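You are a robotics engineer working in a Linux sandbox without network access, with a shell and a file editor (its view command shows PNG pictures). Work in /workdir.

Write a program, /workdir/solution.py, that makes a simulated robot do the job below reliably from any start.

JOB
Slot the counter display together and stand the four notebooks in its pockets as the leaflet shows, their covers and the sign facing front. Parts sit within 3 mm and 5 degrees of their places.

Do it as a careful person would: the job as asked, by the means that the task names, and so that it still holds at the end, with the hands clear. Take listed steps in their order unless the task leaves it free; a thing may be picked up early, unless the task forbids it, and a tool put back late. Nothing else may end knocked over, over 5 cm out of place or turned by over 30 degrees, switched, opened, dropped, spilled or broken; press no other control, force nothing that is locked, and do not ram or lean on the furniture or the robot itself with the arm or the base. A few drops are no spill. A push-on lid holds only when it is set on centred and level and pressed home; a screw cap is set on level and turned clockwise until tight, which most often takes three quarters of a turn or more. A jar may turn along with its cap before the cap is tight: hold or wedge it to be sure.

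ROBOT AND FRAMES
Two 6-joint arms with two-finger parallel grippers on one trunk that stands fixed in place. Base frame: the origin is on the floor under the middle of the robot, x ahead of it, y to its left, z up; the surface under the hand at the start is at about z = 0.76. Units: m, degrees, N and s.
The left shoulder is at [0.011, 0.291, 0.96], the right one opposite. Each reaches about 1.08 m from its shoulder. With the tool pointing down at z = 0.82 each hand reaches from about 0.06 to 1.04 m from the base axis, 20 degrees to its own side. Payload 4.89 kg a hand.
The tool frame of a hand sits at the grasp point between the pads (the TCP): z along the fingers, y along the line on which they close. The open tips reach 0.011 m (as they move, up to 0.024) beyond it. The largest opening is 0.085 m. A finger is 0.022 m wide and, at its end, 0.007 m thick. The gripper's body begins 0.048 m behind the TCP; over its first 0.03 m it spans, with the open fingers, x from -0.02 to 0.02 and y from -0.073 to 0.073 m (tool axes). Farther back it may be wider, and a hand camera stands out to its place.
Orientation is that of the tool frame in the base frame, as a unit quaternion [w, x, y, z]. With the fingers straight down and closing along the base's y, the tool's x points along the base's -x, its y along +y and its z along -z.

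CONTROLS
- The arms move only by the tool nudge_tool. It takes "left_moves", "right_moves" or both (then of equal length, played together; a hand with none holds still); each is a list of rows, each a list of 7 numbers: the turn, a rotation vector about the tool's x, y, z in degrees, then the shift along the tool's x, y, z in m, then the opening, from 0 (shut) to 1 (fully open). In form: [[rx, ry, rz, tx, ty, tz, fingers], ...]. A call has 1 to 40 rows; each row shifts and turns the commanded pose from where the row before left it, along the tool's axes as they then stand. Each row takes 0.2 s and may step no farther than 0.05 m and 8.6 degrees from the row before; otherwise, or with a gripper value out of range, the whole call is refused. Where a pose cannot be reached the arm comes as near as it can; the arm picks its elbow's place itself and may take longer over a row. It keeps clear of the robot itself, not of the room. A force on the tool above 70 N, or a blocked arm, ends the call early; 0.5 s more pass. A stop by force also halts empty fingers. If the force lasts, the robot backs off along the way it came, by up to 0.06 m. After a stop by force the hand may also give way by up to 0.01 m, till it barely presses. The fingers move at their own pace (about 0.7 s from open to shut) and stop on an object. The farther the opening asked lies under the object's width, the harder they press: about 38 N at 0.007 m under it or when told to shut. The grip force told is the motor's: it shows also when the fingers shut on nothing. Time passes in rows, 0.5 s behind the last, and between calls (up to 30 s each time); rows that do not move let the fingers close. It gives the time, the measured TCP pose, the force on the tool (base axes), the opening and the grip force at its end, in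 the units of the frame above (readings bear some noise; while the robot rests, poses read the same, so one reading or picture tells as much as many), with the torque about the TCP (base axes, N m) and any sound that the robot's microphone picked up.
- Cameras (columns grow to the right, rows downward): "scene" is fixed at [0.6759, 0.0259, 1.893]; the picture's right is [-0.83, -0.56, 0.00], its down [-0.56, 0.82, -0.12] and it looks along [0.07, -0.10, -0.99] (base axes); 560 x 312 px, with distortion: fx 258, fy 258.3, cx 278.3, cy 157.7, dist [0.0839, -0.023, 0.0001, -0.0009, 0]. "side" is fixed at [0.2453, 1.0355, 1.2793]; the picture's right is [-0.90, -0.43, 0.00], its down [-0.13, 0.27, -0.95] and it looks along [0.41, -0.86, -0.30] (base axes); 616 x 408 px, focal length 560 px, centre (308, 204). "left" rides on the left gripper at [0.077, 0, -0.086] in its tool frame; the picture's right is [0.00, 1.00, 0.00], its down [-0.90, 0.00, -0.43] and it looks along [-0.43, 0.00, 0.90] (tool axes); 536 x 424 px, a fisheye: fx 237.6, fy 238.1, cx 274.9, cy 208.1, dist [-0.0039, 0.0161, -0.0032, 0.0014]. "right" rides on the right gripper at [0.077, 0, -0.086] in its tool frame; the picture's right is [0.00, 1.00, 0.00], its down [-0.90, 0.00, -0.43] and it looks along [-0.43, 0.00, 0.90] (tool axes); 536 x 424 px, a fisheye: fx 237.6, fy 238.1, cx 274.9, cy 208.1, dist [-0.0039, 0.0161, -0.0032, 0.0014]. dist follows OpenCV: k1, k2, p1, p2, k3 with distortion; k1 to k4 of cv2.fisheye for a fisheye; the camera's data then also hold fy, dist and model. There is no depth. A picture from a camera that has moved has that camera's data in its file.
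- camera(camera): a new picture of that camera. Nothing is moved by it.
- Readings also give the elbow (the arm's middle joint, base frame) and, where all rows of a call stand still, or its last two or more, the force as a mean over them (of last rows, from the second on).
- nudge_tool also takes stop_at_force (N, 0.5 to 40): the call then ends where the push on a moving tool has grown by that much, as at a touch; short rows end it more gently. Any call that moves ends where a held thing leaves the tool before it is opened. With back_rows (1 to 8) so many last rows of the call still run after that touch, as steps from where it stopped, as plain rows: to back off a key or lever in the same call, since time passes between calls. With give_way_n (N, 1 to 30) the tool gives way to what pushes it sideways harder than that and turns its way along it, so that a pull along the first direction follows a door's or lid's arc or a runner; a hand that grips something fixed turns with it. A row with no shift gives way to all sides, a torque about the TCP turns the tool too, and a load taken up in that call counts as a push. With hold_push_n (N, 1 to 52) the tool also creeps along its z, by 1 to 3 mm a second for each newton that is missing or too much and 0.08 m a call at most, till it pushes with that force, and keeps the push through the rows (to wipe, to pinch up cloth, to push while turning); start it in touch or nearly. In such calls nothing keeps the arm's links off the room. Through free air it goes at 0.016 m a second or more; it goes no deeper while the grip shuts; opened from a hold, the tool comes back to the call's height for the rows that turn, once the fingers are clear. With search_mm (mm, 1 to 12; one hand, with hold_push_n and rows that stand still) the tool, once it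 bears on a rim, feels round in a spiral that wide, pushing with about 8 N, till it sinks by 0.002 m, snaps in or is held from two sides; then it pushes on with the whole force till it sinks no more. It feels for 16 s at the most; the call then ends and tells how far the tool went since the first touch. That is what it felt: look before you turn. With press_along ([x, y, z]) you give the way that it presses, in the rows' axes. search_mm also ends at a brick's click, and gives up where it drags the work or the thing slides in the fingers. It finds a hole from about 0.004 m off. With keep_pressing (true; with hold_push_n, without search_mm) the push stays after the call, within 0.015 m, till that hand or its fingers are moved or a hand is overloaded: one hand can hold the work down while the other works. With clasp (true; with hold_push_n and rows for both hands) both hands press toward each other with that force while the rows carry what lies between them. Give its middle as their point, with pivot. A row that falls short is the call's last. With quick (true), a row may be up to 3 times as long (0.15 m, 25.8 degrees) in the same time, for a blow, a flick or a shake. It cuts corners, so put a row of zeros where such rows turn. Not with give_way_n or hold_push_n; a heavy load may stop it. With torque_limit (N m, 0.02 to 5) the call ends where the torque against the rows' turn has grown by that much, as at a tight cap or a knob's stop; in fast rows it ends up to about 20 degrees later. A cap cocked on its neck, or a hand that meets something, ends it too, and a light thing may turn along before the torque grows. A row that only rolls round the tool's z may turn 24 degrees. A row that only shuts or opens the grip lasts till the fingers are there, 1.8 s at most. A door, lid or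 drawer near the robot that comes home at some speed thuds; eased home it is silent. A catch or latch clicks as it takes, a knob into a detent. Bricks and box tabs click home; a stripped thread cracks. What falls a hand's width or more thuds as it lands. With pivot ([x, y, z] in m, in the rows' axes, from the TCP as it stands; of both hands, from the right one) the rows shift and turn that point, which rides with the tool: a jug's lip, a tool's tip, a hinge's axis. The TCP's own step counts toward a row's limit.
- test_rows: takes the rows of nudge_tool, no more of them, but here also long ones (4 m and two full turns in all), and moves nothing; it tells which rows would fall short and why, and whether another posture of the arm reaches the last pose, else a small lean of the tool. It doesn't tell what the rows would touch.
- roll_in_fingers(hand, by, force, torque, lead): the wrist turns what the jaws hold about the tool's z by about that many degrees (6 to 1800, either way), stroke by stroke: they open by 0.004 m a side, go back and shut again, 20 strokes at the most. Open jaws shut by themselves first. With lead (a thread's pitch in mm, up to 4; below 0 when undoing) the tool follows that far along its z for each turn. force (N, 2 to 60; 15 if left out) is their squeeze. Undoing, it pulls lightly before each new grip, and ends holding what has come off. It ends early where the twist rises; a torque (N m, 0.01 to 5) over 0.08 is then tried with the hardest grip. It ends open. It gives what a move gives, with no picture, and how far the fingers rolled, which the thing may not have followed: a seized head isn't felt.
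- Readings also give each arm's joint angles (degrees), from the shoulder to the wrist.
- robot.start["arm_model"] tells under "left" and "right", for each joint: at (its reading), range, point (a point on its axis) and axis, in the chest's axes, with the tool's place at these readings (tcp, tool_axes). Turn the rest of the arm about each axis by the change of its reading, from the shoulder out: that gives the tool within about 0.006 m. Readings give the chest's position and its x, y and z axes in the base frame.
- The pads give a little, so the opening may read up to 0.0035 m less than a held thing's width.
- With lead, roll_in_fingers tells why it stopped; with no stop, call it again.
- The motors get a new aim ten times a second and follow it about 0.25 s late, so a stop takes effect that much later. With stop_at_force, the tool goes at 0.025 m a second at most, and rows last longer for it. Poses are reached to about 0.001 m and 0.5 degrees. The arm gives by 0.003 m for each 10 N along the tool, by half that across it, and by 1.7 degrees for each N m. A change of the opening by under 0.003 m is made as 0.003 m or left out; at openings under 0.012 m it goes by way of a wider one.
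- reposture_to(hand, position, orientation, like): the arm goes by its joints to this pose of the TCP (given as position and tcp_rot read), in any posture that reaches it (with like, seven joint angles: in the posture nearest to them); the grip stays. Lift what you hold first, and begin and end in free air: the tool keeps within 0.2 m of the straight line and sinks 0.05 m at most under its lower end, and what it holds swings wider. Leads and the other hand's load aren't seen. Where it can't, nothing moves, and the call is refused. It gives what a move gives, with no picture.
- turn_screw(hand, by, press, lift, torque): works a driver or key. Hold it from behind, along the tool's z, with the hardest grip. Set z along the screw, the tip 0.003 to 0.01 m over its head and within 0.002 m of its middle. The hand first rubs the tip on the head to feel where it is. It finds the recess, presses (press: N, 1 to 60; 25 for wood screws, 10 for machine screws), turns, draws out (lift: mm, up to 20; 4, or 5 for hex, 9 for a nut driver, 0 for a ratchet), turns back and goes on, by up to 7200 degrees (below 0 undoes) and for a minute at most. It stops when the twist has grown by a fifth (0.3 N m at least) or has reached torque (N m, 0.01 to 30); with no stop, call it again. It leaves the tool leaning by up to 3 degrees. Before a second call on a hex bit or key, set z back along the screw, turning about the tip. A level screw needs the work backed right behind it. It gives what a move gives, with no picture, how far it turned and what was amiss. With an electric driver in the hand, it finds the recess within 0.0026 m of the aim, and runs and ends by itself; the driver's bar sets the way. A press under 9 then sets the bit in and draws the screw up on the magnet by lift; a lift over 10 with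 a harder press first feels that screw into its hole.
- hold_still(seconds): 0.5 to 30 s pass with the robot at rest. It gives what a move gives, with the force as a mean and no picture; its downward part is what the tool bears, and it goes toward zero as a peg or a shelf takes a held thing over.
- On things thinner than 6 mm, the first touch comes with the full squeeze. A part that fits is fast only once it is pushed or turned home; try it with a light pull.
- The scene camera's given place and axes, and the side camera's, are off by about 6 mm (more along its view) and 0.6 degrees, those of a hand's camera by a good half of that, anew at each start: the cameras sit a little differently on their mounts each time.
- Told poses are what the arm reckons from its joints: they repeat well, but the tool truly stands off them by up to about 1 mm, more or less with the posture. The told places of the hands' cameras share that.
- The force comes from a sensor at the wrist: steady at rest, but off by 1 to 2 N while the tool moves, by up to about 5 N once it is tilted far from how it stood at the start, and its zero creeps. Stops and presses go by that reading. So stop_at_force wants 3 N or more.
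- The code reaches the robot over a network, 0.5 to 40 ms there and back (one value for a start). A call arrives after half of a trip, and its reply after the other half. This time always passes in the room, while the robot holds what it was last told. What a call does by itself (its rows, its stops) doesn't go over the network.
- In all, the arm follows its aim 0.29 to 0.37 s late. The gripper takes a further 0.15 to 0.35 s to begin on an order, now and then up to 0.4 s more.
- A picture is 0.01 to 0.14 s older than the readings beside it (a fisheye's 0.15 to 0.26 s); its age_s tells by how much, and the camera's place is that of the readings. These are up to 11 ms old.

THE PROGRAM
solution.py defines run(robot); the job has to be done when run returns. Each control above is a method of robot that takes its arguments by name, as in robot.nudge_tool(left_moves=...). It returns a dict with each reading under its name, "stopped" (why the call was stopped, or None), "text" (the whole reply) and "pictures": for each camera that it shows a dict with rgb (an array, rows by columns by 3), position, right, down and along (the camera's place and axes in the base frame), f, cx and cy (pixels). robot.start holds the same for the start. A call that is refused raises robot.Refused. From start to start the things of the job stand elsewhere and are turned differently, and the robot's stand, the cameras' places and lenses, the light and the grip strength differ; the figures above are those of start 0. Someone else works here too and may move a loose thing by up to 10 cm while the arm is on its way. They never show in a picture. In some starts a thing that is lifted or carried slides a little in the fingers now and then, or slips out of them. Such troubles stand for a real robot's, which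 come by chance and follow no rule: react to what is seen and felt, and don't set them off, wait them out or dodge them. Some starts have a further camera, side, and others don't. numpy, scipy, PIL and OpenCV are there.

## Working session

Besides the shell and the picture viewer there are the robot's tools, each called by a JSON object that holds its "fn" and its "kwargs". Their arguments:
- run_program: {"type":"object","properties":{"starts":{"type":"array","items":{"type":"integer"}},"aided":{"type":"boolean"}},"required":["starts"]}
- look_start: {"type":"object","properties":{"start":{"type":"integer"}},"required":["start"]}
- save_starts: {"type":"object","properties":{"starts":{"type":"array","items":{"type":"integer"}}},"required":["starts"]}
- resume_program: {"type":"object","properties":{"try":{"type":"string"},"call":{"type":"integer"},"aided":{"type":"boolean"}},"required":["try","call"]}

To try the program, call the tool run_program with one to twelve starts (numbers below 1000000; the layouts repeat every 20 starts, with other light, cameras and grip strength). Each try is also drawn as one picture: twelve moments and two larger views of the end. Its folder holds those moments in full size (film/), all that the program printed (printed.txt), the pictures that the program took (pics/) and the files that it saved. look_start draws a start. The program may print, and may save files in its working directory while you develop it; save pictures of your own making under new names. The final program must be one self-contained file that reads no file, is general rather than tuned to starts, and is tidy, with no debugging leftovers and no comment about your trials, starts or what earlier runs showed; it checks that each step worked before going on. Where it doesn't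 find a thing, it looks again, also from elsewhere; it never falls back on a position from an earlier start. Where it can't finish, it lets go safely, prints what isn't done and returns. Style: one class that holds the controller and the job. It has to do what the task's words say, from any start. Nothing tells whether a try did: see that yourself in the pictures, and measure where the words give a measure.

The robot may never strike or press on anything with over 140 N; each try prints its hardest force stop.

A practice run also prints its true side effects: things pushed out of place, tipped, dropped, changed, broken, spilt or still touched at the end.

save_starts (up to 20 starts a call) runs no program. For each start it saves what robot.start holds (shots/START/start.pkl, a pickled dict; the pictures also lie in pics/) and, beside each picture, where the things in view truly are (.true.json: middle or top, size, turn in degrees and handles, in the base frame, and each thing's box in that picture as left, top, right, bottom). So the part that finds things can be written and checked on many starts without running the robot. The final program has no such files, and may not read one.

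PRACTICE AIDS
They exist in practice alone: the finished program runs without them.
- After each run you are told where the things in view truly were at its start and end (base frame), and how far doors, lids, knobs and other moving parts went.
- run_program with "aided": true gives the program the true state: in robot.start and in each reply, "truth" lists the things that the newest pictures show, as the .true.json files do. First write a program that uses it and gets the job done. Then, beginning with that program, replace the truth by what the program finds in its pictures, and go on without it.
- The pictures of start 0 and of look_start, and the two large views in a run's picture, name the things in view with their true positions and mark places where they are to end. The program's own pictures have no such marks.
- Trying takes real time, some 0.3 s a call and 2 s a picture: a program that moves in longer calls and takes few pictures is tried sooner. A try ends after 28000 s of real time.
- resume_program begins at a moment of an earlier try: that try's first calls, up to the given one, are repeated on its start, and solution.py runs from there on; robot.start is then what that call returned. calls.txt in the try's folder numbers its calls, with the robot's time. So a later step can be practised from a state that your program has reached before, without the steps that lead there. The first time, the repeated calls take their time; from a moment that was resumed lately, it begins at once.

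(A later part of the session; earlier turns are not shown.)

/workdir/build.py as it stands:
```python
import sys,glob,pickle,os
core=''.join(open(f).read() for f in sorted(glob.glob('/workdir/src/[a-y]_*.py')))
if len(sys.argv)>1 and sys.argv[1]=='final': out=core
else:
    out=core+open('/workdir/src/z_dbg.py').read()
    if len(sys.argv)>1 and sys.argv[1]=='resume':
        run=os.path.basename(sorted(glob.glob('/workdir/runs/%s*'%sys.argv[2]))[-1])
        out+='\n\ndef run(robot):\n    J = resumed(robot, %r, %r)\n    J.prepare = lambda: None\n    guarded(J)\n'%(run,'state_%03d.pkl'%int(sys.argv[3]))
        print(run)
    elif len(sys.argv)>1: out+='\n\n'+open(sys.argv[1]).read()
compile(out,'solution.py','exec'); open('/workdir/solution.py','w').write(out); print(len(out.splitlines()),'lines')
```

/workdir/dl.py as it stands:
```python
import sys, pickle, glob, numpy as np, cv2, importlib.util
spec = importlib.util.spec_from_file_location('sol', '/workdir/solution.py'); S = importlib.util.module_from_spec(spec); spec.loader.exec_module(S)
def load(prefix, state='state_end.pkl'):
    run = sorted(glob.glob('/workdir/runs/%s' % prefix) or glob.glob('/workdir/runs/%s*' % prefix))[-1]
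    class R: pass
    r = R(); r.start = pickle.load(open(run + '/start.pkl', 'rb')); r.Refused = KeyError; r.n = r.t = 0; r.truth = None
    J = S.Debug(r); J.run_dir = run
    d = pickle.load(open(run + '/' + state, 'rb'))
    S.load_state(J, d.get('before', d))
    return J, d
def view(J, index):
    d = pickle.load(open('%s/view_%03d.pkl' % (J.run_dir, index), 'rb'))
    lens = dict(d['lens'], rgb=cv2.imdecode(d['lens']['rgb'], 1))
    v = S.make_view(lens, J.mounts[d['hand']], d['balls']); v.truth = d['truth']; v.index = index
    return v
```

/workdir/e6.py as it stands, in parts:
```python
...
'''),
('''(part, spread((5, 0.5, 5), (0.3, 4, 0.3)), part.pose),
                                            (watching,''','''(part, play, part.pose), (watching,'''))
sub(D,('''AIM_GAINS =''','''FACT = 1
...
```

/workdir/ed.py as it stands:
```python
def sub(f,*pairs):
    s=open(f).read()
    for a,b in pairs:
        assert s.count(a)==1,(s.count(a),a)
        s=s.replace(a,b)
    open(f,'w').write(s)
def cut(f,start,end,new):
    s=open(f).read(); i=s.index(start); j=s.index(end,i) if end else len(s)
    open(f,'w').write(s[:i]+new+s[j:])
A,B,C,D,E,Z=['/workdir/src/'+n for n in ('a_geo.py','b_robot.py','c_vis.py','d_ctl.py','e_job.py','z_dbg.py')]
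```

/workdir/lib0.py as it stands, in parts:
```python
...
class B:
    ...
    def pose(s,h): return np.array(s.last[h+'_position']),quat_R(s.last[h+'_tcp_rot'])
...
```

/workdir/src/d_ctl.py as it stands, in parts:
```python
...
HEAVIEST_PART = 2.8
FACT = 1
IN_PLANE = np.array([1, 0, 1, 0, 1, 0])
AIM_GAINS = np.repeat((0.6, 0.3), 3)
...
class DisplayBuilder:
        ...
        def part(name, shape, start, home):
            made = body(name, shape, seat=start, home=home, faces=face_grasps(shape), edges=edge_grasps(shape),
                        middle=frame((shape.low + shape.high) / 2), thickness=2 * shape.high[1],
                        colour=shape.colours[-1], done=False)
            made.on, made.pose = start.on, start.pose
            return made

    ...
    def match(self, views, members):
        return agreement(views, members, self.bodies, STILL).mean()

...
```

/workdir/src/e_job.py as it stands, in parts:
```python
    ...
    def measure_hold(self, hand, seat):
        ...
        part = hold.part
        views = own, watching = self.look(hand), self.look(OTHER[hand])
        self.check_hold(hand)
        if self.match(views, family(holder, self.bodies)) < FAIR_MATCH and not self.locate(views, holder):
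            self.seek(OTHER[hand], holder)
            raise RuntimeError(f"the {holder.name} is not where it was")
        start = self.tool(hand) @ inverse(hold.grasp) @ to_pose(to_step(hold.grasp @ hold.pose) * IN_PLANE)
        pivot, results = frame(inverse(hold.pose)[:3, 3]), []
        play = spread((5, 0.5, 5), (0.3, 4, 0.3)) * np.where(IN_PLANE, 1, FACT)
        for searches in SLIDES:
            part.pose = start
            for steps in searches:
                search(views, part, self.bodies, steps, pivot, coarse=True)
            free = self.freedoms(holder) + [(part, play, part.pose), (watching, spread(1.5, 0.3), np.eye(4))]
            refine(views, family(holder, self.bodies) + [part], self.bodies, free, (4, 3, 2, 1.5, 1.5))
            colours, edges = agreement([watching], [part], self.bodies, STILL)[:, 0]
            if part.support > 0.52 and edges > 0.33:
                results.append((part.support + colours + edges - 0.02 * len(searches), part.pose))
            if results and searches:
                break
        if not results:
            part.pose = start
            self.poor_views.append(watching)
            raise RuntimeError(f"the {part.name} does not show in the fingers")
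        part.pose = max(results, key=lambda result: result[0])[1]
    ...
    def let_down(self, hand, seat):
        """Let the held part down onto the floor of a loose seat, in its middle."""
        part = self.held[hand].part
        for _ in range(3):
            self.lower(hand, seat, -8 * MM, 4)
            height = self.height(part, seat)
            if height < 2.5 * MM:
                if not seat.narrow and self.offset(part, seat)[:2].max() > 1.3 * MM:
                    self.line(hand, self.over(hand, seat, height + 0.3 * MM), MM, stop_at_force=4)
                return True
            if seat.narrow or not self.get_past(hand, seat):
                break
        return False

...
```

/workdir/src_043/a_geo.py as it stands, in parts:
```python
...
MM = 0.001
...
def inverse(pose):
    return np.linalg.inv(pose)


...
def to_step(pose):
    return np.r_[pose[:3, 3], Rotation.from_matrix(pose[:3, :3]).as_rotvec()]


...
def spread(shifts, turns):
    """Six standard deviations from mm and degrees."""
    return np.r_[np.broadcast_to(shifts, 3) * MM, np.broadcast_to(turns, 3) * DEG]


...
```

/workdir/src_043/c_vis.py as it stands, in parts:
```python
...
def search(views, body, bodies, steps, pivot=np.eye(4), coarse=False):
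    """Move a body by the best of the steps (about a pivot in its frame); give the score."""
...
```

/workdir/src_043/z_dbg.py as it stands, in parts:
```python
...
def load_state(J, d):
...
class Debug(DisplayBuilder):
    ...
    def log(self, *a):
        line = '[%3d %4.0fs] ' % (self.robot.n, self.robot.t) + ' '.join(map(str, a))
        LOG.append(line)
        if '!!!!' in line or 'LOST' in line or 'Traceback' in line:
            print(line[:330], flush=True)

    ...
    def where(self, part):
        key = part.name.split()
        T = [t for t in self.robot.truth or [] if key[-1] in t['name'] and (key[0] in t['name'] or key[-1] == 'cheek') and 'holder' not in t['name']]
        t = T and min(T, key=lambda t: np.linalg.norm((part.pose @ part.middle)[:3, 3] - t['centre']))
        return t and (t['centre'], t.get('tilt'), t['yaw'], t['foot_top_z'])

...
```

```bash
cd /workdir && cat > t_h2.py <<'EOF'
import numpy as np,collections
np.set_printoptions(precision=2,suppress=True,linewidth=200)
G=collections.defaultdict(list)
for l in open('v/h.txt'):
    w=l.split()
    if len(w)<30: print(l); continue
    v=np.array(w[4:],float).reshape(2,14)
    kind=w[2].split('_')[-1]
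    G[kind].append((w[0],w[1],w[2],v))
for k,L in G.items():
    A=np.array([x[3] for x in L])
    print(k,len(L),'ok',A[:,:,0].sum(0),'sup mean',A[:,:,1].mean(0),'min',A[:,:,1].min(0))
    for j in (0,1): print('   y,rx,rz mean',A[:,j,[3,5,7]].mean(0),'std',A[:,j,[3,5,7]].std(0),'max',np.abs(A[:,j,[3,5,7]]).max(0))
    D=A[:,0,8:]-A[:,1,8:]; print('   rel diff std',D.std(0),'max',np.abs(D).max(0))
for x in G['notebook']:
    if x[0][-3:] in('104','109'): print(x[0][-3:],x[1],x[2][:5],x[3][0,:8],x[3][1,:8])
EOF
python3 t_h2.py | head -50
```

```text
cheek 51 ok [51. 51.] sup mean [0.79 0.75] min [0.7  0.56]
   y,rx,rz mean [ 0.03 -0.03  0.07] std [0.39 0.15 0.13] max [0.83 0.29 0.34]
   y,rx,rz mean [ 0.02 -0.01  0.  ] std [0.18 0.06 0.03] max [0.4  0.14 0.08]
   rel diff std [0.07 0.22 0.1  0.12 0.05 0.11] max [0.27 0.47 0.37 0.24 0.21 0.31]
panel 57 ok [57. 57.] sup mean [0.8 0.8] min [0.7  0.71]
   y,rx,rz mean [ 0.   -0.03 -0.01] std [0.26 0.11 0.09] max [0.68 0.32 0.22]
   y,rx,rz mean [ 0.03 -0.01  0.  ] std [0.15 0.06 0.05] max [0.32 0.13 0.11]
   rel diff std [0.05 0.15 0.14 0.07 0.06 0.06] max [0.15 0.42 0.39 0.21 0.23 0.12]
sign 31 ok [31. 31.] sup mean [0.83 0.82] min [0.73 0.7 ]
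   y,rx,rz mean [-0.04 -0.03 -0.04] std [0.34 0.08 0.06] max [1.15 0.2  0.14]
   y,rx,rz mean [ 0.01 -0.01 -0.01] std [0.06 0.05 0.02] max [0.14 0.1  0.06]
   rel diff std [0.06 0.28 0.12 0.07 0.01 0.04] max [0.2  1.01 0.55 0.25 0.03 0.16]
notebook 111 ok [111. 107.] sup mean [0.75 0.71] min [0.56 0.43]
   y,rx,rz mean [-0.12 -0.01  0.01] std [0.46 0.13 0.14] max [1.74 0.42 0.38]
   y,rx,rz mean [-0.18 -0.05  0.02] std [1.06 0.35 0.13] max [8.41 2.77 1.04]
   rel diff std [0.37 0.33 0.59 0.11 0.2  0.12] max [3.11 1.51 4.69 0.44 1.6  0.32]
104 050 green [ 1.    0.64 -0.89 -1.74 -1.17 -0.31  0.26  0.03] [ 1.    0.64 -1.5  -0.14 -2.17  0.13 -0.28 -0.04]
104 051 green [ 1.    0.75 -0.93 -0.31 -2.06  0.09  0.21 -0.13] [ 1.    0.75 -1.16 -0.2  -2.22  0.12  0.16 -0.06]
104 052 green [ 1.    0.76 -1.01 -0.78 -1.95 -0.07  0.38 -0.01] [ 1.    0.68 -1.31 -0.23 -2.24  0.09  0.26 -0.04]
104 053 green [ 1.    0.64 -1.13 -0.97 -2.01 -0.09  0.3   0.04] [ 1.    0.53 -1.47 -0.22 -2.57  0.1   0.13 -0.05]
104 054 green [ 1.    0.68 -0.97 -1.14 -1.91 -0.07  0.17  0.06] [ 0.    0.51 -2.48 -4.81  0.02 -1.48  0.94  0.57]
104 055 green [ 1.    0.66 -1.05 -1.11 -1.91 -0.09  0.19  0.04] [ 0.    0.5  -2.63 -5.6   0.69 -1.64  0.85  0.71]
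104 056 green [ 1.    0.68 -1.15 -1.02 -2.07  0.03  0.28  0.06] [ 1.    0.56 -1.57 -0.3  -2.62  0.16  0.15 -0.06]
104 057 green [ 1.    0.67 -1.23 -0.9  -0.8  -0.09 -0.04  0.08] [ 1.    0.57 -1.57 -0.2  -1.31  0.1  -0.09 -0.04]
104 058 green [ 1.    0.59 -2.42 -0.87 -1.31 -0.    0.32  0.05] [ 1.    0.57 -2.74 -0.2  -1.89  0.13  0.25 -0.05]
104 059 green [ 1.    0.68 -2.63 -0.67 -1.    0.12  0.55  0.18] [ 1.    0.61 -3.01 -0.21 -1.55  0.12  0.48 -0.05]
104 060 green [ 1.    0.66 -2.79 -0.82 -1.3   0.17  0.49  0.1 ] [ 1.    0.53 -3.32 -0.26 -1.99  0.16  0.4  -0.06]
104 061 green [ 1.    0.58 -2.73 -0.58 -1.09  0.06  0.4   0.25] [ 1.    0.53 -2.74 -0.15 -1.47  0.1   0.29 -0.02]
104 062 green [ 1.    0.56 -2.83 -0.6  -0.85  0.19  0.53  0.15] [ 1.    0.47 -3.28 -0.22 -1.51  0.14  0.45 -0.04]
104 063 green [ 1.    0.68 -2.24 -0.71 -1.15  0.02  0.32  0.  ] [ 1.    0.58 -2.54 -0.24 -1.53  0.14  0.28 -0.04]
104 064 green [ 1.    0.57 -2.06 -0.99 -0.66  0.08  0.58  0.  ] [ 0.    0.43 -5.33 -8.41  3.37 -2.77  2.14  1.04]
109 043 green [ 1.    0.72  0.37  0.25 -0.69 -0.03 -0.25  0.15] [ 1.    0.74  0.4   0.14 -0.57 -0.06 -0.24  0.03]
109 044 green [ 1.    0.67  0.48  0.39 -0.9  -0.15 -0.03  0.05] [ 1.    0.6   0.59  0.04 -0.73 -0.03  0.08 -0.  ]
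109 048 red_n [ 1.    0.79  0.23  0.04 -0.48 -0.14  0.08 -0.17] [ 1.    0.76  0.26  0.07 -0.56 -0.06  0.06 -0.  ]
109 049 red_n [ 1.    0.71 -0.28  0.53 -1.12  0.09  0.26  0.13] [ 1.    0.71 -0.19  0.1  -0.73 -0.06  0.38  0.03]
109 050 red_n [ 1.    0.84  0.18  0.35 -0.93 -0.03  0.21  0.09] [ 1.    0.82  0.2   0.15 -0.74 -0.1   0.26  0.03]
109 051 red_n [ 1.    0.82 -0.25  0.17 -0.76 -0.07  0.31  0.06] [ 1.    0.81 -0.16  0.11 -0.72 -0.08  0.4   0.02]
109 052 red_n [ 1.    0.82 -0.2   0.08 -0.63 -0.1   0.23  0.1 ] [ 1.    0.82 -0.11  0.09 -0.58 -0.08  0.3   0.03]
109 053 red_n [ 1.    0.8  -1.69 -0.06 -0.26 -0.05  0.87  0.15] [ 1.    0.78 -1.58  0.04 -0.36 -0.02  0.96  0.01]
109 054 red_n [ 1.    0.83 -1.33  0.31 -0.64 -0.09  0.85  0.15] [ 1.    0.79 -1.29  0.17 -0.51 -0.12  1.    0.04]
109 055 red_n [ 1.    0.83 -1.31  0.47 -0.6  -0.1   0.81  0.12] [ 1.    0.82 -1.24  0.24 -0.46 -0.15  0.92  0.05]
109 056 red_n [ 1.    0.81 -1.4   0.42 -0.61 -0.11  0.83  0.04] [ 1.    0.8  -1.35  0.21 -0.39 -0.15  0.89  0.03]
109 057 red_n [ 1.    0.77 -2.21 -0.33 -0.32 -0.39  1.41  0.16] [ 1.    0.7  -1.92  0.11 -0.58 -0.1   1.41  0.01]
109 058 red_n [ 1.    0.8  -3.13 -0.36 -0.3  -0.42  1.74  0.22] [ 1.    0.69 -2.66  0.11 -0.45 -0.1   1.71  0.01]
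109 059 red_n [ 1.    0.72 -4.13  0.14 -0.84 -0.18  1.95 -0.04] [ 1.    0.7  -4.06  0.11 -0.65 -0.1   1.93  0.01]
109 060 red_n [ 1.    0.74 -4.49  0.13 -0.64 -0.18  2.45 -0.12] [ 1.    0.73 -4.14  0.12 -0.44 -0.1   2.34  0.01]
109 061 red_n [ 1.    0.69 -4.02 -0.   -0.26 -0.13  2.13 -0.06] [ 1.    0.72 -3.98  0.06 -0.27 -0.05  2.16  0.01]
109 062 red_n [ 1.    0.72 -3.97  0.32 -0.54 -0.12  2.06  0.05] [ 1.    0.69 -3.87  0.15 -0.34 -0.12  2.11  0.02]
109 063 red_n [ 1.    0.68 -3.9   0.16 -0.68 -0.13  1.88  0.02] [ 1.    0.67 -3.86  0.11 -0.53 -0.1   1.92  0.01]
109 064 red_n [ 1.    0.64 -4.61  0.09 -0.51 -0.21  2.09  0.12] [ 1.    0.62 -4.37  0.11 -0.26 -0.1   2.11  0.01]
```

```bash
cd /workdir && cat > e7.py <<'EOF'
from ed import *
sub(E,('''        play = spread((5, 0.5, 5), (0.3, 4, 0.3)) * np.where(IN_PLANE, 1, FACT)
''',''),
('''(part, play, part.pose), (watching,''','''(part, spread((5, 0.5, 5), (0.3, 4, 0.3)), part.pose),
                                            (watching,'''),
('part.support > 0.52 and','part.support > 0.52 - 0.02 * len(self.poor_views) and'),
('''            if height < 2.5 * MM:''','''            if height < 6 * MM:'''))
sub(D,('FACT = 1\n',''))
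EOF
python3 e7.py; python3 build.py; n=$(grep -n "MOVE orange" runs/043_start105/log.txt | head -1 | cut -d: -f1); sed -n "$n,+42p" runs/043_start105/log.txt | sed -E 's/ +/ /g; s/\[ /[/g; s/ \]/]/g' | cut -c1-200; echo;  n=$(grep -n "MOVE low" runs/043_start107/log.txt | head -1 | cut -d: -f1); sed -n "$n,+42p" runs/043_start107/log.txt | grep -v "  send" | sed -E 's/ +/ /g; s/\[ /[/g; s/ \]/]/g' | cut -c1-200
```

```text
2603 lines
[359 928s] === MOVE orange notebook to notebook rack right x 0 z -23 lean 45 flip 0 cost 1.16
[361 935s] locate notebook rack True agree [0.85 0.67] sup [0.76 0.81] moved [0.74 0.67 -0.04] [0.05 0.02 -0.15] vs truth [-0.27 -0.31 -1.66] yaw -0.6 tilt 0 case 58
[364 942s] locate notebook rack True agree [0.84 0.64] sup [0.75 0.64] moved [-0.04 -0.04 -0.11] [-0.15 -0.02 -0.21] vs truth [-0.27 -0.26 -1.77] yaw -0.8 tilt 0 case 59
[367 949s] grip right x 0 z -23 lean 45 flip 0 gap 7.2 force 32.8 final True
[374 972s] hold orange notebook vs seat [0.08 1.09 79.7] [-0.12 -0.26 -0.46] | in hand [-1.13 0.01 0.86] [0.09 -0.25 0.09] | holder [-1.95 -0.71 1.46] [0.24 0.01 0.38] sup 0.80 0.76 case 60
[377 976s] hold orange notebook vs seat [-0.28 -0.54 38.59] [-0.15 -0.39 0.11] | in hand [1.61 -0.13 -0.94] [0.08 -0.02 -0.01] | holder [2.12 0.49 -1.01] [0.16 0.18 -0.04] sup 0.74 0.72 case 61
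[378 979s] lower 4 vs seat [-0.01 -0.25 25.39] [-0.15 -0.39 0.11] dF [0.9 0.1 0.1]
[379 982s] lower 4 vs seat [-0.71 -0.17 -0.21] [-0.13 -0.24 0.12] dF [-0.5 0.2 1.8]
[383 989s] seated orange notebook True [0.05 0.12 0.33] [-0.03 -0.14 0.07] sup 0.86 vs truth [-0.62 -0.98 -1.61] yaw -0.4 tilt 0 case 62
[383 989s] === MOVE orange notebook to base right x 0 z 0 lean -30 flip 0 cost 0.60
[389 1021s] locate notebook rack True agree [0.95 0.78] sup [0.78 0.84] moved [-0.99 -0.7 0.38] [-0.08 -0.12 -0.11] vs truth [-2.06 0.35 -0.89] yaw -0.6 tilt 0 case 63
[392 1029s] locate notebook rack True agree [0.95 0.81] sup [0.81 0.82] moved [0.74 -0.12 0.85] [0.01 0. -0.1] vs truth [-1.96 -0.39 -0.04] yaw -0.7 tilt 0 case 64
[395 1035s] grip right x 0 z 0 lean -30 flip 0 gap 7.2 force 32.9 final True
[402 1058s] hold orange notebook vs seat [-0.33 0.6 119.38] [-0.12 0.1 -0.48] | in hand [-0.92 -0.24 -1.14] [0.1 0.02 -0.13] | holder [-0.39 0.93 -0.16] [0.05 -0.02 0.33] sup 0.85 0.82 case 65
[405 1061s] hold orange notebook vs seat [-0.61 -0.52 78.97] [0.08 0.09 0.18] | in hand [0.14 -0.13 0.76] [0.17 0.06 -0.03] | holder [-0.21 -0.13 -0.04] [-0. -0.02 -0.21] sup 0.82 0.85 case 66
[406 1065s] lower 4 vs seat [-0.49 -1.02 65.37] [0.08 0.09 0.18] dF [0. 0.5 0.]
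[407 1071s] lower 4 vs seat [0.76 -1.24 0.88] [0.02 -0.01 0.28] dF [0.1 -0.9 0.8]
[412 1078s] seated orange notebook False [0. 0. 0.] [0. 0. 0.] sup 0.87 vs truth [-3.45 0.67 -0.99] yaw -0.2 tilt 3 case 67
[416 1092s] locate base True agree [0.87 0.7] sup [0.51 0.77 0.49 0.48 0.72 0.8 0.81 0.73 0.5 0.33 0.5] moved [0.57 0.03 -0.6] [-0.03 0.03 -0.13] vs truth [-0.82 -0.65 -1.68] yaw -0.3 tilt 0 case 68
[416 1092s] seated orange notebook False [0. 0. 0.] [-0. -0. -0.] sup 0.74 vs truth [-2.82 0.77 -1.43] yaw -0.3 tilt 3 case 69
[418 1096s] locate base True agree [0.86 0.71] sup [0.66 0.81 0.63 0.52 0.74 0.81 0.69 0.78 0.54 0.53 0.54] moved [-0.28 -0.37 0.12] [0.06 -0. 0.07] vs truth [-1.2 -1.03 -1.39] yaw -0.2 tilt 0 case 70
[418 1096s] seated orange notebook False [0. 0. -0.] [0. -0. 0.] sup 0.78 vs truth [-3.15 0.26 -1.35] yaw -0.2 tilt 3 case 71
[420 1102s] locate base True agree [0.85 0.72] sup [0.7 0.87 0.53 0.36 0.74 0.84 0.76 0.67 0.48 0.51 0.59] moved [0.54 0.46 -0.52] [-0.08 0.02 -0.09] vs truth [-0.62 -0.55 -2.] yaw -0.3 tilt 0 case 72
[420 1102s] seated orange notebook False [0. -0. 0.] [-0. -0. 0.] sup 0.66 vs truth [-2.55 0.92 -1.83] yaw -0.3 tilt 3 case 73
[420 1102s] !!! FAIL RuntimeError('the orange notebook does not sit right')
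[420 1102s] === MOVE orange notebook to base left x 0 z 0 lean 15 flip 0 cost 0.49
[431 1130s] locate base True agree [0.8 0.72] sup [0.74 0.83 0.76 0.4 0.82 0.78 0.83 0.65 0.53 0.65] moved [-0. 0.04 1.67] [0.06 -0.05 0.05] vs truth [-0.69 -0.51 -0.22] yaw -0.2 tilt 0 case 74
[431 1130s] locate panel rack True agree [0.87 0.75] sup [0.82 0.87] moved [-0.21 -0.22 0.66] [0.03 -0.03 -0.08] vs truth [-0.04 0.91 -0.8] yaw -0.3 tilt 0 case 75
[431 1130s] locate cheek rack True agree [0.95 0.67] sup [0.68] moved [-1.77 0.84 -0.64] [-0.11 0.03 0.3] vs truth [-1.65 0.22 -1.09] yaw 0.1 tilt 0 case 76
[431 1130s] !!! hunt orange notebook True at [793.75 19.62 882.96] normal [1. 0. -0.06] up [0.06 -0. 1.] sup 0.70 vs truth [-0.25 -0.38 -0.04] yaw 0.1 tilt 3 case 77
[434 1154s] locate base True agree [0.84 0.75] sup [0.59 0.87 0.42 0.4 0.76 0.77 0.74 0.39 0.48 0.41 0.77] moved [-0.02 -0.43 -1.55] [-0.02 0.04 -0.08] vs truth [-0.69 -0.93 -1.77] yaw -0.3 tilt 0 cas
[434 1154s] seated orange notebook False [0. 0. 0.] [-0. -0. 0.] sup 0.78 vs truth [-2.58 0.53 -1.77] yaw -0.3 tilt 3 case 79
[436 1158s] locate base True agree [0.88 0.7] sup [0.6 0.77 0.5 0.56 0.72 0.8 0.74 0.33 0.47 0.4 0.8] moved [-0.37 -0.11 0.21] [0. 0. -0.03] vs truth [-1.07 -1.01 -1.63] yaw -0.4 tilt 0 case 80
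[436 1158s] seated orange notebook False [0. -0. 0.] [0. -0. 0.] sup 0.80 vs truth [-2.91 0.46 -1.63] yaw -0.4 tilt 3 case 81
[438 1164s] locate base True agree [0.78 0.77] sup [0.88 0.88 0.52 0.62 0.83 0.78 0.83 0.59 0.63 0.66 0.74] moved [0.16 0.39 0.26] [-0.02 0.05 0.13] vs truth [-0.87 -0.59 -1.43] yaw -0.2 tilt 0 case 8
[438 1164s] seated orange notebook False [0. 0. 0.] [-0. -0. 0.] sup 0.74 vs truth [-2.76 0.86 -1.36] yaw -0.2 tilt 3 case 83
[438 1164s] !!! FAIL RuntimeError('the orange notebook does not sit right')
[438 1164s] === MOVE orange notebook to base left x 0 z 0 lean 15 flip 0 cost 0.49
[447 1189s] locate base True agree [0.78 0.7] sup [0.75 0.88 0.68 0.66 0.79 0.78 0.79 0.7 0.59 0.68] moved [0.28 -0.18 0.64] [0.06 -0.04 -0.06] vs truth [-0.61 -0.8 -0.78] yaw -0.3 tilt 0 case 84
[447 1189s] locate panel rack True agree [0.89 0.74] sup [0.85 0.87] moved [0.15 -0.31 -0.16] [0.02 0.06 0.07] vs truth [-0.2 0.59 -0.96] yaw -0.3 tilt 0 case 85
[447 1189s] locate cheek rack True agree [0.94 0.72] sup [0.72] moved [-0.32 -0.27 -0.25] [-0.01 0.02 -0.35] vs truth [-1.93 -0.09 -1.34] yaw -0.2 tilt 0 case 86
[447 1189s] !!! hunt orange notebook True at [792.51 19.57 882.83] normal [1. 0.01 -0.07] up [0.07 -0.01 1.] sup 0.72 vs truth [-1.49 -0.43 -0.17] yaw 0.6 tilt 3 case 87
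[449 1210s] take right faces F [-0.1 0.2 -0.1] [0.7 0.1 -0.2]

[128 320s] === MOVE low panel to base left x -20 z 0 lean 0 flip 1 cost 0.37
[133 335s] locate panel rack True agree [0.93 0.73] sup [0.77 0.9 0.75 0.79 0.76] moved [0.3 0.23 -0.43] [-0.03 0.06 0.03] vs truth [0.35 -1.16 -1.3] yaw 0.1 tilt 0 case 25
[136 343s] locate panel rack True agree [0.98 0.7] sup [0.6 0.9 0.81 0.79 0.] moved [-0.5 -0.24 0.2] [0.02 -0.02 0.04] vs truth [0.08 -0.66 -1.1] yaw 0.1 tilt 0 case 26
[139 349s] grip left x -20 z 0 lean 0 flip 1 gap 4.0 force 17.8 final True
[147 374s] hold low panel vs seat [-1.29 -1.06 91.76] [-0.08 0.03 -0.08] | in hand [0.1 0.19 0.89] [-0.11 -0.04 -0.11] | holder [1.56 -1.62 0.97] [-0.08 0.1 -0.03] sup 0.84 0.87 case 27
[150 377s] hold low panel vs seat [-0.38 -0.62 50.09] [-0. -0.16 -0.1] | in hand [-0.33 -0.27 -0.15] [-0.06 -0.22 -0.02] | holder [-0.27 0.15 0.14] [-0.03 0.14 0.] sup 0.86 0.77 case 28
[151 381s] lower 4 vs seat [-0.1 -0.18 37.99] [-0. -0.16 -0.1] dF [-0.2 -1.3 0.9]
[152 384s] lower 13 vs seat [1.14 -0.6 13.13] [0.08 -0.56 -0.02] dF [1.1 -0.5 0.6]
[157 398s] way left low panel z [-0. -0.21 -0.98] y [0.87 0.49 -0.11] tip [-37. 112.47 74.9] room [18.51 15.49 6.7]
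[159 407s] way right low panel z [-0. 0.21 -0.98] y [0.87 0.49 0.1] tip [-32. -112.47 74.9] room [30. 22.37 7.07]
[165 424s] press [0. 0. -9.] [19.73 4.68] left 19.7 d [1.15 -1.02] F [0.5 -1. 2.5] right 4.7 d [-0.08 -0.49] F [0.7 -2. 1.1] stopped in row 13 (left hand): the
[166 426s] press [0.01 3. -12.] [19.29 2.05] left 19.3 d [1.55 0.18] F [0.3 0.2 3.1] right 2.1 d [0.12 0.11] F [0.5 -2.6 3.] stopped in row 8 (left hand): the 
[167 428s] press [0.01 3. -15.] [19.33 0.43] left 19.3 d [2.15 1.28] F [0.8 0.9 2.6] right 0.4 d [0.12 0.21] F [-2. -4.9 3.1] stopped in row 9 (left hand): the 
[168 430s] press [0.01 3. -19.] [18.03 -0.65] left 18.0 d [2.85 1.78] F [-0.9 0.7 1.6] right -0.6 d [0.42 0.11] F [-0.6 -3.4 2.8] stopped in row 9 (left hand): the 
[170 434s] !!! FAIL RuntimeError('the low panel does not sit right')
[170 434s] === MOVE low panel to base right x -20 z 0 lean 0 flip 1 cost 0.30
[182 471s] locate base True agree [0.64 0.53] sup [0.59 0.62 0.66 0.63] moved [-1.58 0.48 -0.37] [0.12 -0.14 -0.04] vs truth [-1.49 0.1 -0.71] yaw -0.2 tilt 0 case 29
[182 471s] locate cheek rack True agree [0.92 0.65] sup [0.71] moved [-0.72 1.61 2.04] [-0.01 0. 0.3] vs truth [-4.49 2.01 0.89] yaw 0.6 tilt 0 case 30
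[182 471s] !!! hunt low panel True at [666.5 119.09 818.4] normal [1. -0.01 -0.03] up [0.03 -0.08 1.] sup 0.78 vs truth [-1.5 0.09 1.4] yaw -0.4 tilt 5 case 31
[182 471s] take left faces F [-0.1 1.7 -2.] [-0.1 -1.3 0.6]
[185 496s] sight True low panel [2.06 1.84 -0.26] [-0.79 5.77 0.45] match 0.80 sup 0.58 vs truth [0.31 -1.95 0.92] yaw -0.2 tilt 5 case 32
[188 502s] grip left x 20 z 0 lean 0 flip 0 gap 4.0 force 17.3 final True
[189 504s] ### MOVED display base [0.7, 0.12, 0.785] -90.0 -> [0.698, 0.12, 0.795] -90.0
[190 507s] ### MOVED display base [0.698, 0.12, 0.795] -90.0 -> [0.699, 0.121, 0.785] -90.0
[192 512s] draw_out False dF [-0.1 -0.2 -0.4]
[193 517s] way right low panel z [0. 0.21 -0.98] y [-0.5 0.85 0.18] tip [-37. -112.47 74.9] room [30. 25.47 7.1]
[197 528s] way left low panel z [-0. -0.21 -0.98] y [0.87 0.49 -0.1] tip [-37. 112.47 74.9] room [19.2 16.23 7.53]
[201 542s] press [0. 0. -9.] [0.02 -1.04] right -1.0 d [-0.27 -0.01] F [-2.9 -3. 15.7] left 0.0 d [0.28 1.28] F [-3.4 4.1 20.] 
[203 547s] === MOVE medium panel to base left x 20 z 3 lean 0 flip 0 cost 0.69
[206 560s] locate panel rack True agree [0.91 0.7] sup [0.73 0.88 0.77 0.52] moved [-0.13 -0.39 0.09] [0.11 -0.16 -0.03] vs truth [-0.35 -0.51 -1.01] yaw 0.1 tilt 0 case 33
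[209 568s] locate panel rack True agree [0.94 0.76] sup [0.72 0.82 0.79 0.61] moved [-0.03 0.28 -0.54] [-0.15 0.09 0.] vs truth [-0.02 -0.49 -1.55] yaw 0.1 tilt 0 case 34
[212 574s] grip left x 20 z 3 lean 0 flip 0 gap 4.0 force 17.2 final True
[219 596s] hold medium panel vs seat [-0.08 0.48 104.51] [-0.08 0.06 -0.13] | in hand [-0.8 -0.1 1.05] [-0.15 0.37 -0.2] | holder [-0.11 0.45 0.16] [0.04 -0.04 0.09] sup 0.85 0.87 case 35
[222 600s] hold medium panel vs seat [0.47 -0.73 62.63] [-0.29 -0.3 -0.18] | in hand [0.32 -0.26 0.39] [-0.2 -0.38 0.] | holder [0.16 0.08 -0.03] [-0.01 -0.01 0.05] sup 0.76 0.86 case 36
[225 601s] hold medium panel vs seat [0.36 -0.42 62.91] [-0.01 -0.26 -0.21] | in hand [0.25 -0.11 0.3] [-0.21 -0.28 -0.05] | holder [0.17 0.01 0.04] [0.01 0.01 -0.02] sup 0.75 0.85 case 37
[226 605s] lower 4 vs seat [0.72 -0.14 50.22] [-0.25 -0.51 -0.29] dF [-0.9 -0.6 1.5]
[227 609s] lower 13 vs seat [4.29 -0.01 14.87] [0.07 -0.67 -0.21] dF [1.1 0.1 -1.8]
[232 622s] way left medium panel z [-0. -0.21 -0.98] y [0.5 0.85 -0.18] tip [-16. 112.47 99.9] room [14.15 15.89 10.48]
[234 628s] way right medium panel z [0. 0.21 -0.98] y [0. 0.98 0.21] tip [-16. -112.47 99.9] room [30. 30. 12.26]
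```

```bash
cd /workdir && cat > t_pr.py <<'EOF'
import glob,re,sys,numpy as np
num=lambda s: np.array(s.split(),float)
tot=0
for d in sorted(sum([glob.glob('/workdir/runs/%s*/log.txt'%p) for p in sys.argv[1:]],[])):
    L=open(d).read()
    for T in L.split('=== ')[1:]:
        m=re.match(r'MOVE (\w+ panel|sign) to base',T)
        if not m: continue
        lo=re.findall(r'lower 13 vs seat \[(.*?)\] \[(.*?)\]',T); pr=re.findall(r'press \[(.*?)\] \[(.*?)\]',T); g=re.search(r'grip (\w+) x (\S+) .*?force (\S+)',T)
        l4=re.findall(r'lower 4 vs seat \[(.*?)\]',T)
        if not lo or not pr: continue
        tot+=1
        if len(pr)>1 or num(lo[-1][0])[2]>11: print(d.split('/')[-2][:12].ljust(12),m[1].ljust(12),g and g.groups(),'in %.1f'%num(l4[-1])[0],'h %.1f'%num(lo[-1][0])[2],[list(map(float,num(p[1]).round())) for p in pr])
print(tot)
EOF
python3 t_pr.py 020 024 027 028 030 038 043; grep -n "def panel_shape" -A22 src/a_geo.py; sed -n 210,222p src/a_geo.py
```

```text
030_start40  tall panel   ('left', '-110', '39.1') in 0.3 h 17.8 [[0.0, -0.0]]
030_start42  low panel    ('left', '-20', '16.9') in 0.0 h 12.0 [[-2.0, -1.0]]
030_start43  tall panel   ('right', '20', '36.1') in 0.9 h 25.9 [[-3.0, 0.0]]
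038_start100 medium panel ('left', '-30', '35.9') in 0.2 h 23.0 [[-0.0, -1.0]]
043_start103 medium panel ('left', '20', '34.0') in -0.4 h 15.9 [[2.0, -0.0], [2.0, -0.0], [1.0, -0.0]]
043_start104 low panel    ('left', '-20', '34.3') in 0.9 h 11.3 [[0.0, -0.0]]
043_start105 low panel    ('left', '20', '28.8') in 0.3 h 9.4 [[19.0, 3.0], [-1.0, -0.0]]
043_start105 medium panel ('left', '-20', '28.8') in 0.0 h 23.1 [[-1.0, -1.0]]
043_start106 medium panel ('left', '20', '34.9') in -0.3 h 18.4 [[3.0, 1.0], [2.0, 1.0], [-2.0, 0.0]]
043_start107 low panel    ('left', '-20', '17.8') in -0.1 h 13.1 [[20.0, 5.0], [19.0, 2.0], [19.0, 0.0], [18.0, -1.0]]
043_start107 medium panel ('left', '20', '17.2') in 0.7 h 14.9 [[-0.0, -1.0]]
043_start107 tall panel   ('left', '0', '17.8') in -0.1 h 13.0 [[0.0, -1.0]]
043_start108 low panel    ('left', '20', '27.9') in 0.6 h 1.7 [[2.0, -0.0], [2.0, -0.0], [1.0, -0.0]]
043_start108 medium panel ('left', '20', '28.0') in 0.1 h 11.8 [[-1.0, 1.0]]
043_start108 tall panel   ('left', '-40', '28.5') in 0.7 h 33.6 [[1.0, 0.0], [-0.0, 0.0]]
46
250:def panel_shape(name):
251-    height, depth = PANEL_HEIGHTS[name], CHEEK_SLOTS[name][1]
252-    outline = [(-118, 4), (-116, 0)]
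253-    for x in sorted(CHEEK_PLACES):
254-        left, right = x - HALF_SLOT, x + HALF_SLOT
255-        outline += [(left - 2, 0), (left, 4), (left, depth), (right, depth), (right, 4),
256-                    (right + 2, 0)]
257-    outline += [(116, 0), (118, 4), (118, height - 6), (112, height), (-112, height),
258-                (-118, height - 6)]
259-    shape = prism(outline, -2, 2, "blue" if name == "sign" else "white")
260-    shape.prints = [patch((-90, 10), -2, (186, 210))] if name == "sign" else []
261-    return shape
262-
263-
264-def notebook_shape(colour):
265-    """A notebook; on the left its covers end within the spiral."""
266-    shape = box((-47, 47), (-3.5, 3.5), (0, 146), colour, "white")
267-    spine = [edge_samples((-41.5 * MM, 3.5 * MM * side, 0), (-41.5 * MM, 3.5 * MM * side, 0.146),
268-                          (0, side, 0), (0, side, 0)) for side in (-1, 1)]
269-    shape.edges = np.concatenate([shape.edges[shape.edges[:, 0, 0] > -38 * MM], *spine])
270-    shape.colours[shape.skin[:, 0, 0] < -38 * MM] = "any"
271-    shape.prints = [patch((2, 38), -3.5, (11, 21)), patch((-22, 28), 3.5, (113, 129)),
272-                    patch((-44, -38), -3.5, (8, 138)), patch((-44, -38), 3.5, (8, 138))]
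RISER_TOP = 50
TAB = 16
HALF_SLOT = 2.3
CHEEK_PLACES = (103, 0, -103)
CHEEK_SLOTS = {"low panel": (-32, 20), "medium panel": (-16, 28), "tall panel": (0, 36),
               "sign": (30, 40)}
PANEL_HEIGHTS = {"low panel": 55, "medium panel": 80, "tall panel": 105, "sign": 225}
# A little ahead of its pocket's middle a notebook has no room to stay leaning.
POCKETS = {"green": (-24.25, -51.5, BASE_TOP), "red": (-24.25, 51.5, BASE_TOP),
           "purple": (-8.25, -51.5, RISER_TOP), "orange": (-8.25, 51.5, RISER_TOP)}
RACK_FLOOR = 8
```

```bash
cd /workdir && cat > t_tr.py <<'EOF'
from dl import *
import re
for run in sys.argv[1:]:
  for d0 in sorted(glob.glob('runs/%s*'%run)):
    L=open(d0+'/log.txt').read()
    m=re.findall(r'hold low panel vs seat (\[.*?\]).*case (\d+)',L)
    if not m: continue
    J,d=load(d0.split('/')[1],'case_%03d_hold.pkl'%int(m[-1][1])); S.load_state(J,d['after'])
    T=view(J,d['views'][-1]).truth
    b=[t for t in T if t['name']=='display base']
    c=sorted([t for t in T if 'cheek' in t['name'] and 'holder' not in t['name']],key=lambda t:-t['centre'][1])
    p=[t for t in T if 'low' in t['name']]
    y0=b[0]['centre'][1] if b else np.nan
    print(d0[-12:],'base err %.1f'%((J.base.pose[1,3]-y0)*1000),'cheeks',[(round((t['centre'][1]-y0)*1000-y),t.get('tilt')) for t,y in zip(c,(103,0,-103))],'est',[round(float(S.to_step(S.inverse(J.base.pose@q.home.pose)@q.pose)[3]/S.DEG),1) for q in J.parts[:3]],'panel',p and round((p[0]['centre'][1]-y0)*1000),m[-1][0])
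EOF
python3 t_tr.py 043 028 038
```

```text
043_start102 base err 0.3 cheeks [(0, 1), (0, 0), (-1, 1)] est [-0.4, 0.2, 0.5] panel 0 [-0.79 -0.08 49.  ]
043_start103 base err 0.0 cheeks [(0, 0), (0, 1), (1, 1)] est [0.1, 0.1, -0.5] panel 0 [ 0.3  -0.49 50.14]
043_start104 base err 0.2 cheeks [(0, 1), (0, 1), (0, 0)] est [0.1, -0.5, 0.1] panel 0 [ 0.55 -0.24 50.04]
043_start105 base err 0.6 cheeks [(0, 1), (0, 1), (0, 0)] est [0.5, 0.7, -0.1] panel 0 [ 0.25  0.48 49.59]
043_start106 base err 0.0 cheeks [(1, 1), (0, 1), (0, 0)] est [-0.6, -0.2, -0.0] panel 0 [ 0.16  0.3  49.66]
043_start107 base err -0.4 cheeks [(0, 0), (0, 1), (0, 1)] est [0.3, -0.5, -0.1] panel 0 [-0.38 -0.62 50.09]
043_start108 base err 0.2 cheeks [(1, 1), (1, 1), (0, 0)] est [-0.8, -0.4, 0.0] panel 1 [ 0.26 -0.35 48.59]
043_start109 base err -1.0 cheeks [(0, 0), (0, 1), (0, 0)] est [0.0, 0.3, 0.3] panel 0 [ 0.14 -0.7  48.55]
/028_start21 base err 0.5 cheeks [(0, 0), (0, 0), (0, 2)] est [0.1, -0.2, 0.3] panel 0 [-0.08  0.01 49.43]
/028_start23 base err -0.2 cheeks [(0, 0), (0, 2), (0, 1)] est [-0.0, 0.1, -0.6] panel -1 [ 0.27 -0.59 49.03]
/028_start24 base err 0.1 cheeks [(0, 1), (1, 1), (0, 0)] est [0.3, -0.8, 0.2] panel 0 [ 0.03 -0.27 50.74]
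/028_start37 base err -0.6 cheeks [(0, 0), (0, 0), (0, 1)] est [0.1, -0.2, 0.1] panel -1 [ 0.73  0.33 49.29]
038_start100 base err 0.5 cheeks [(0, 1), (1, 1), (0, 0)] est [0.7, -0.4, -0.0] panel 1 [-0.89  0.17 49.99]
```

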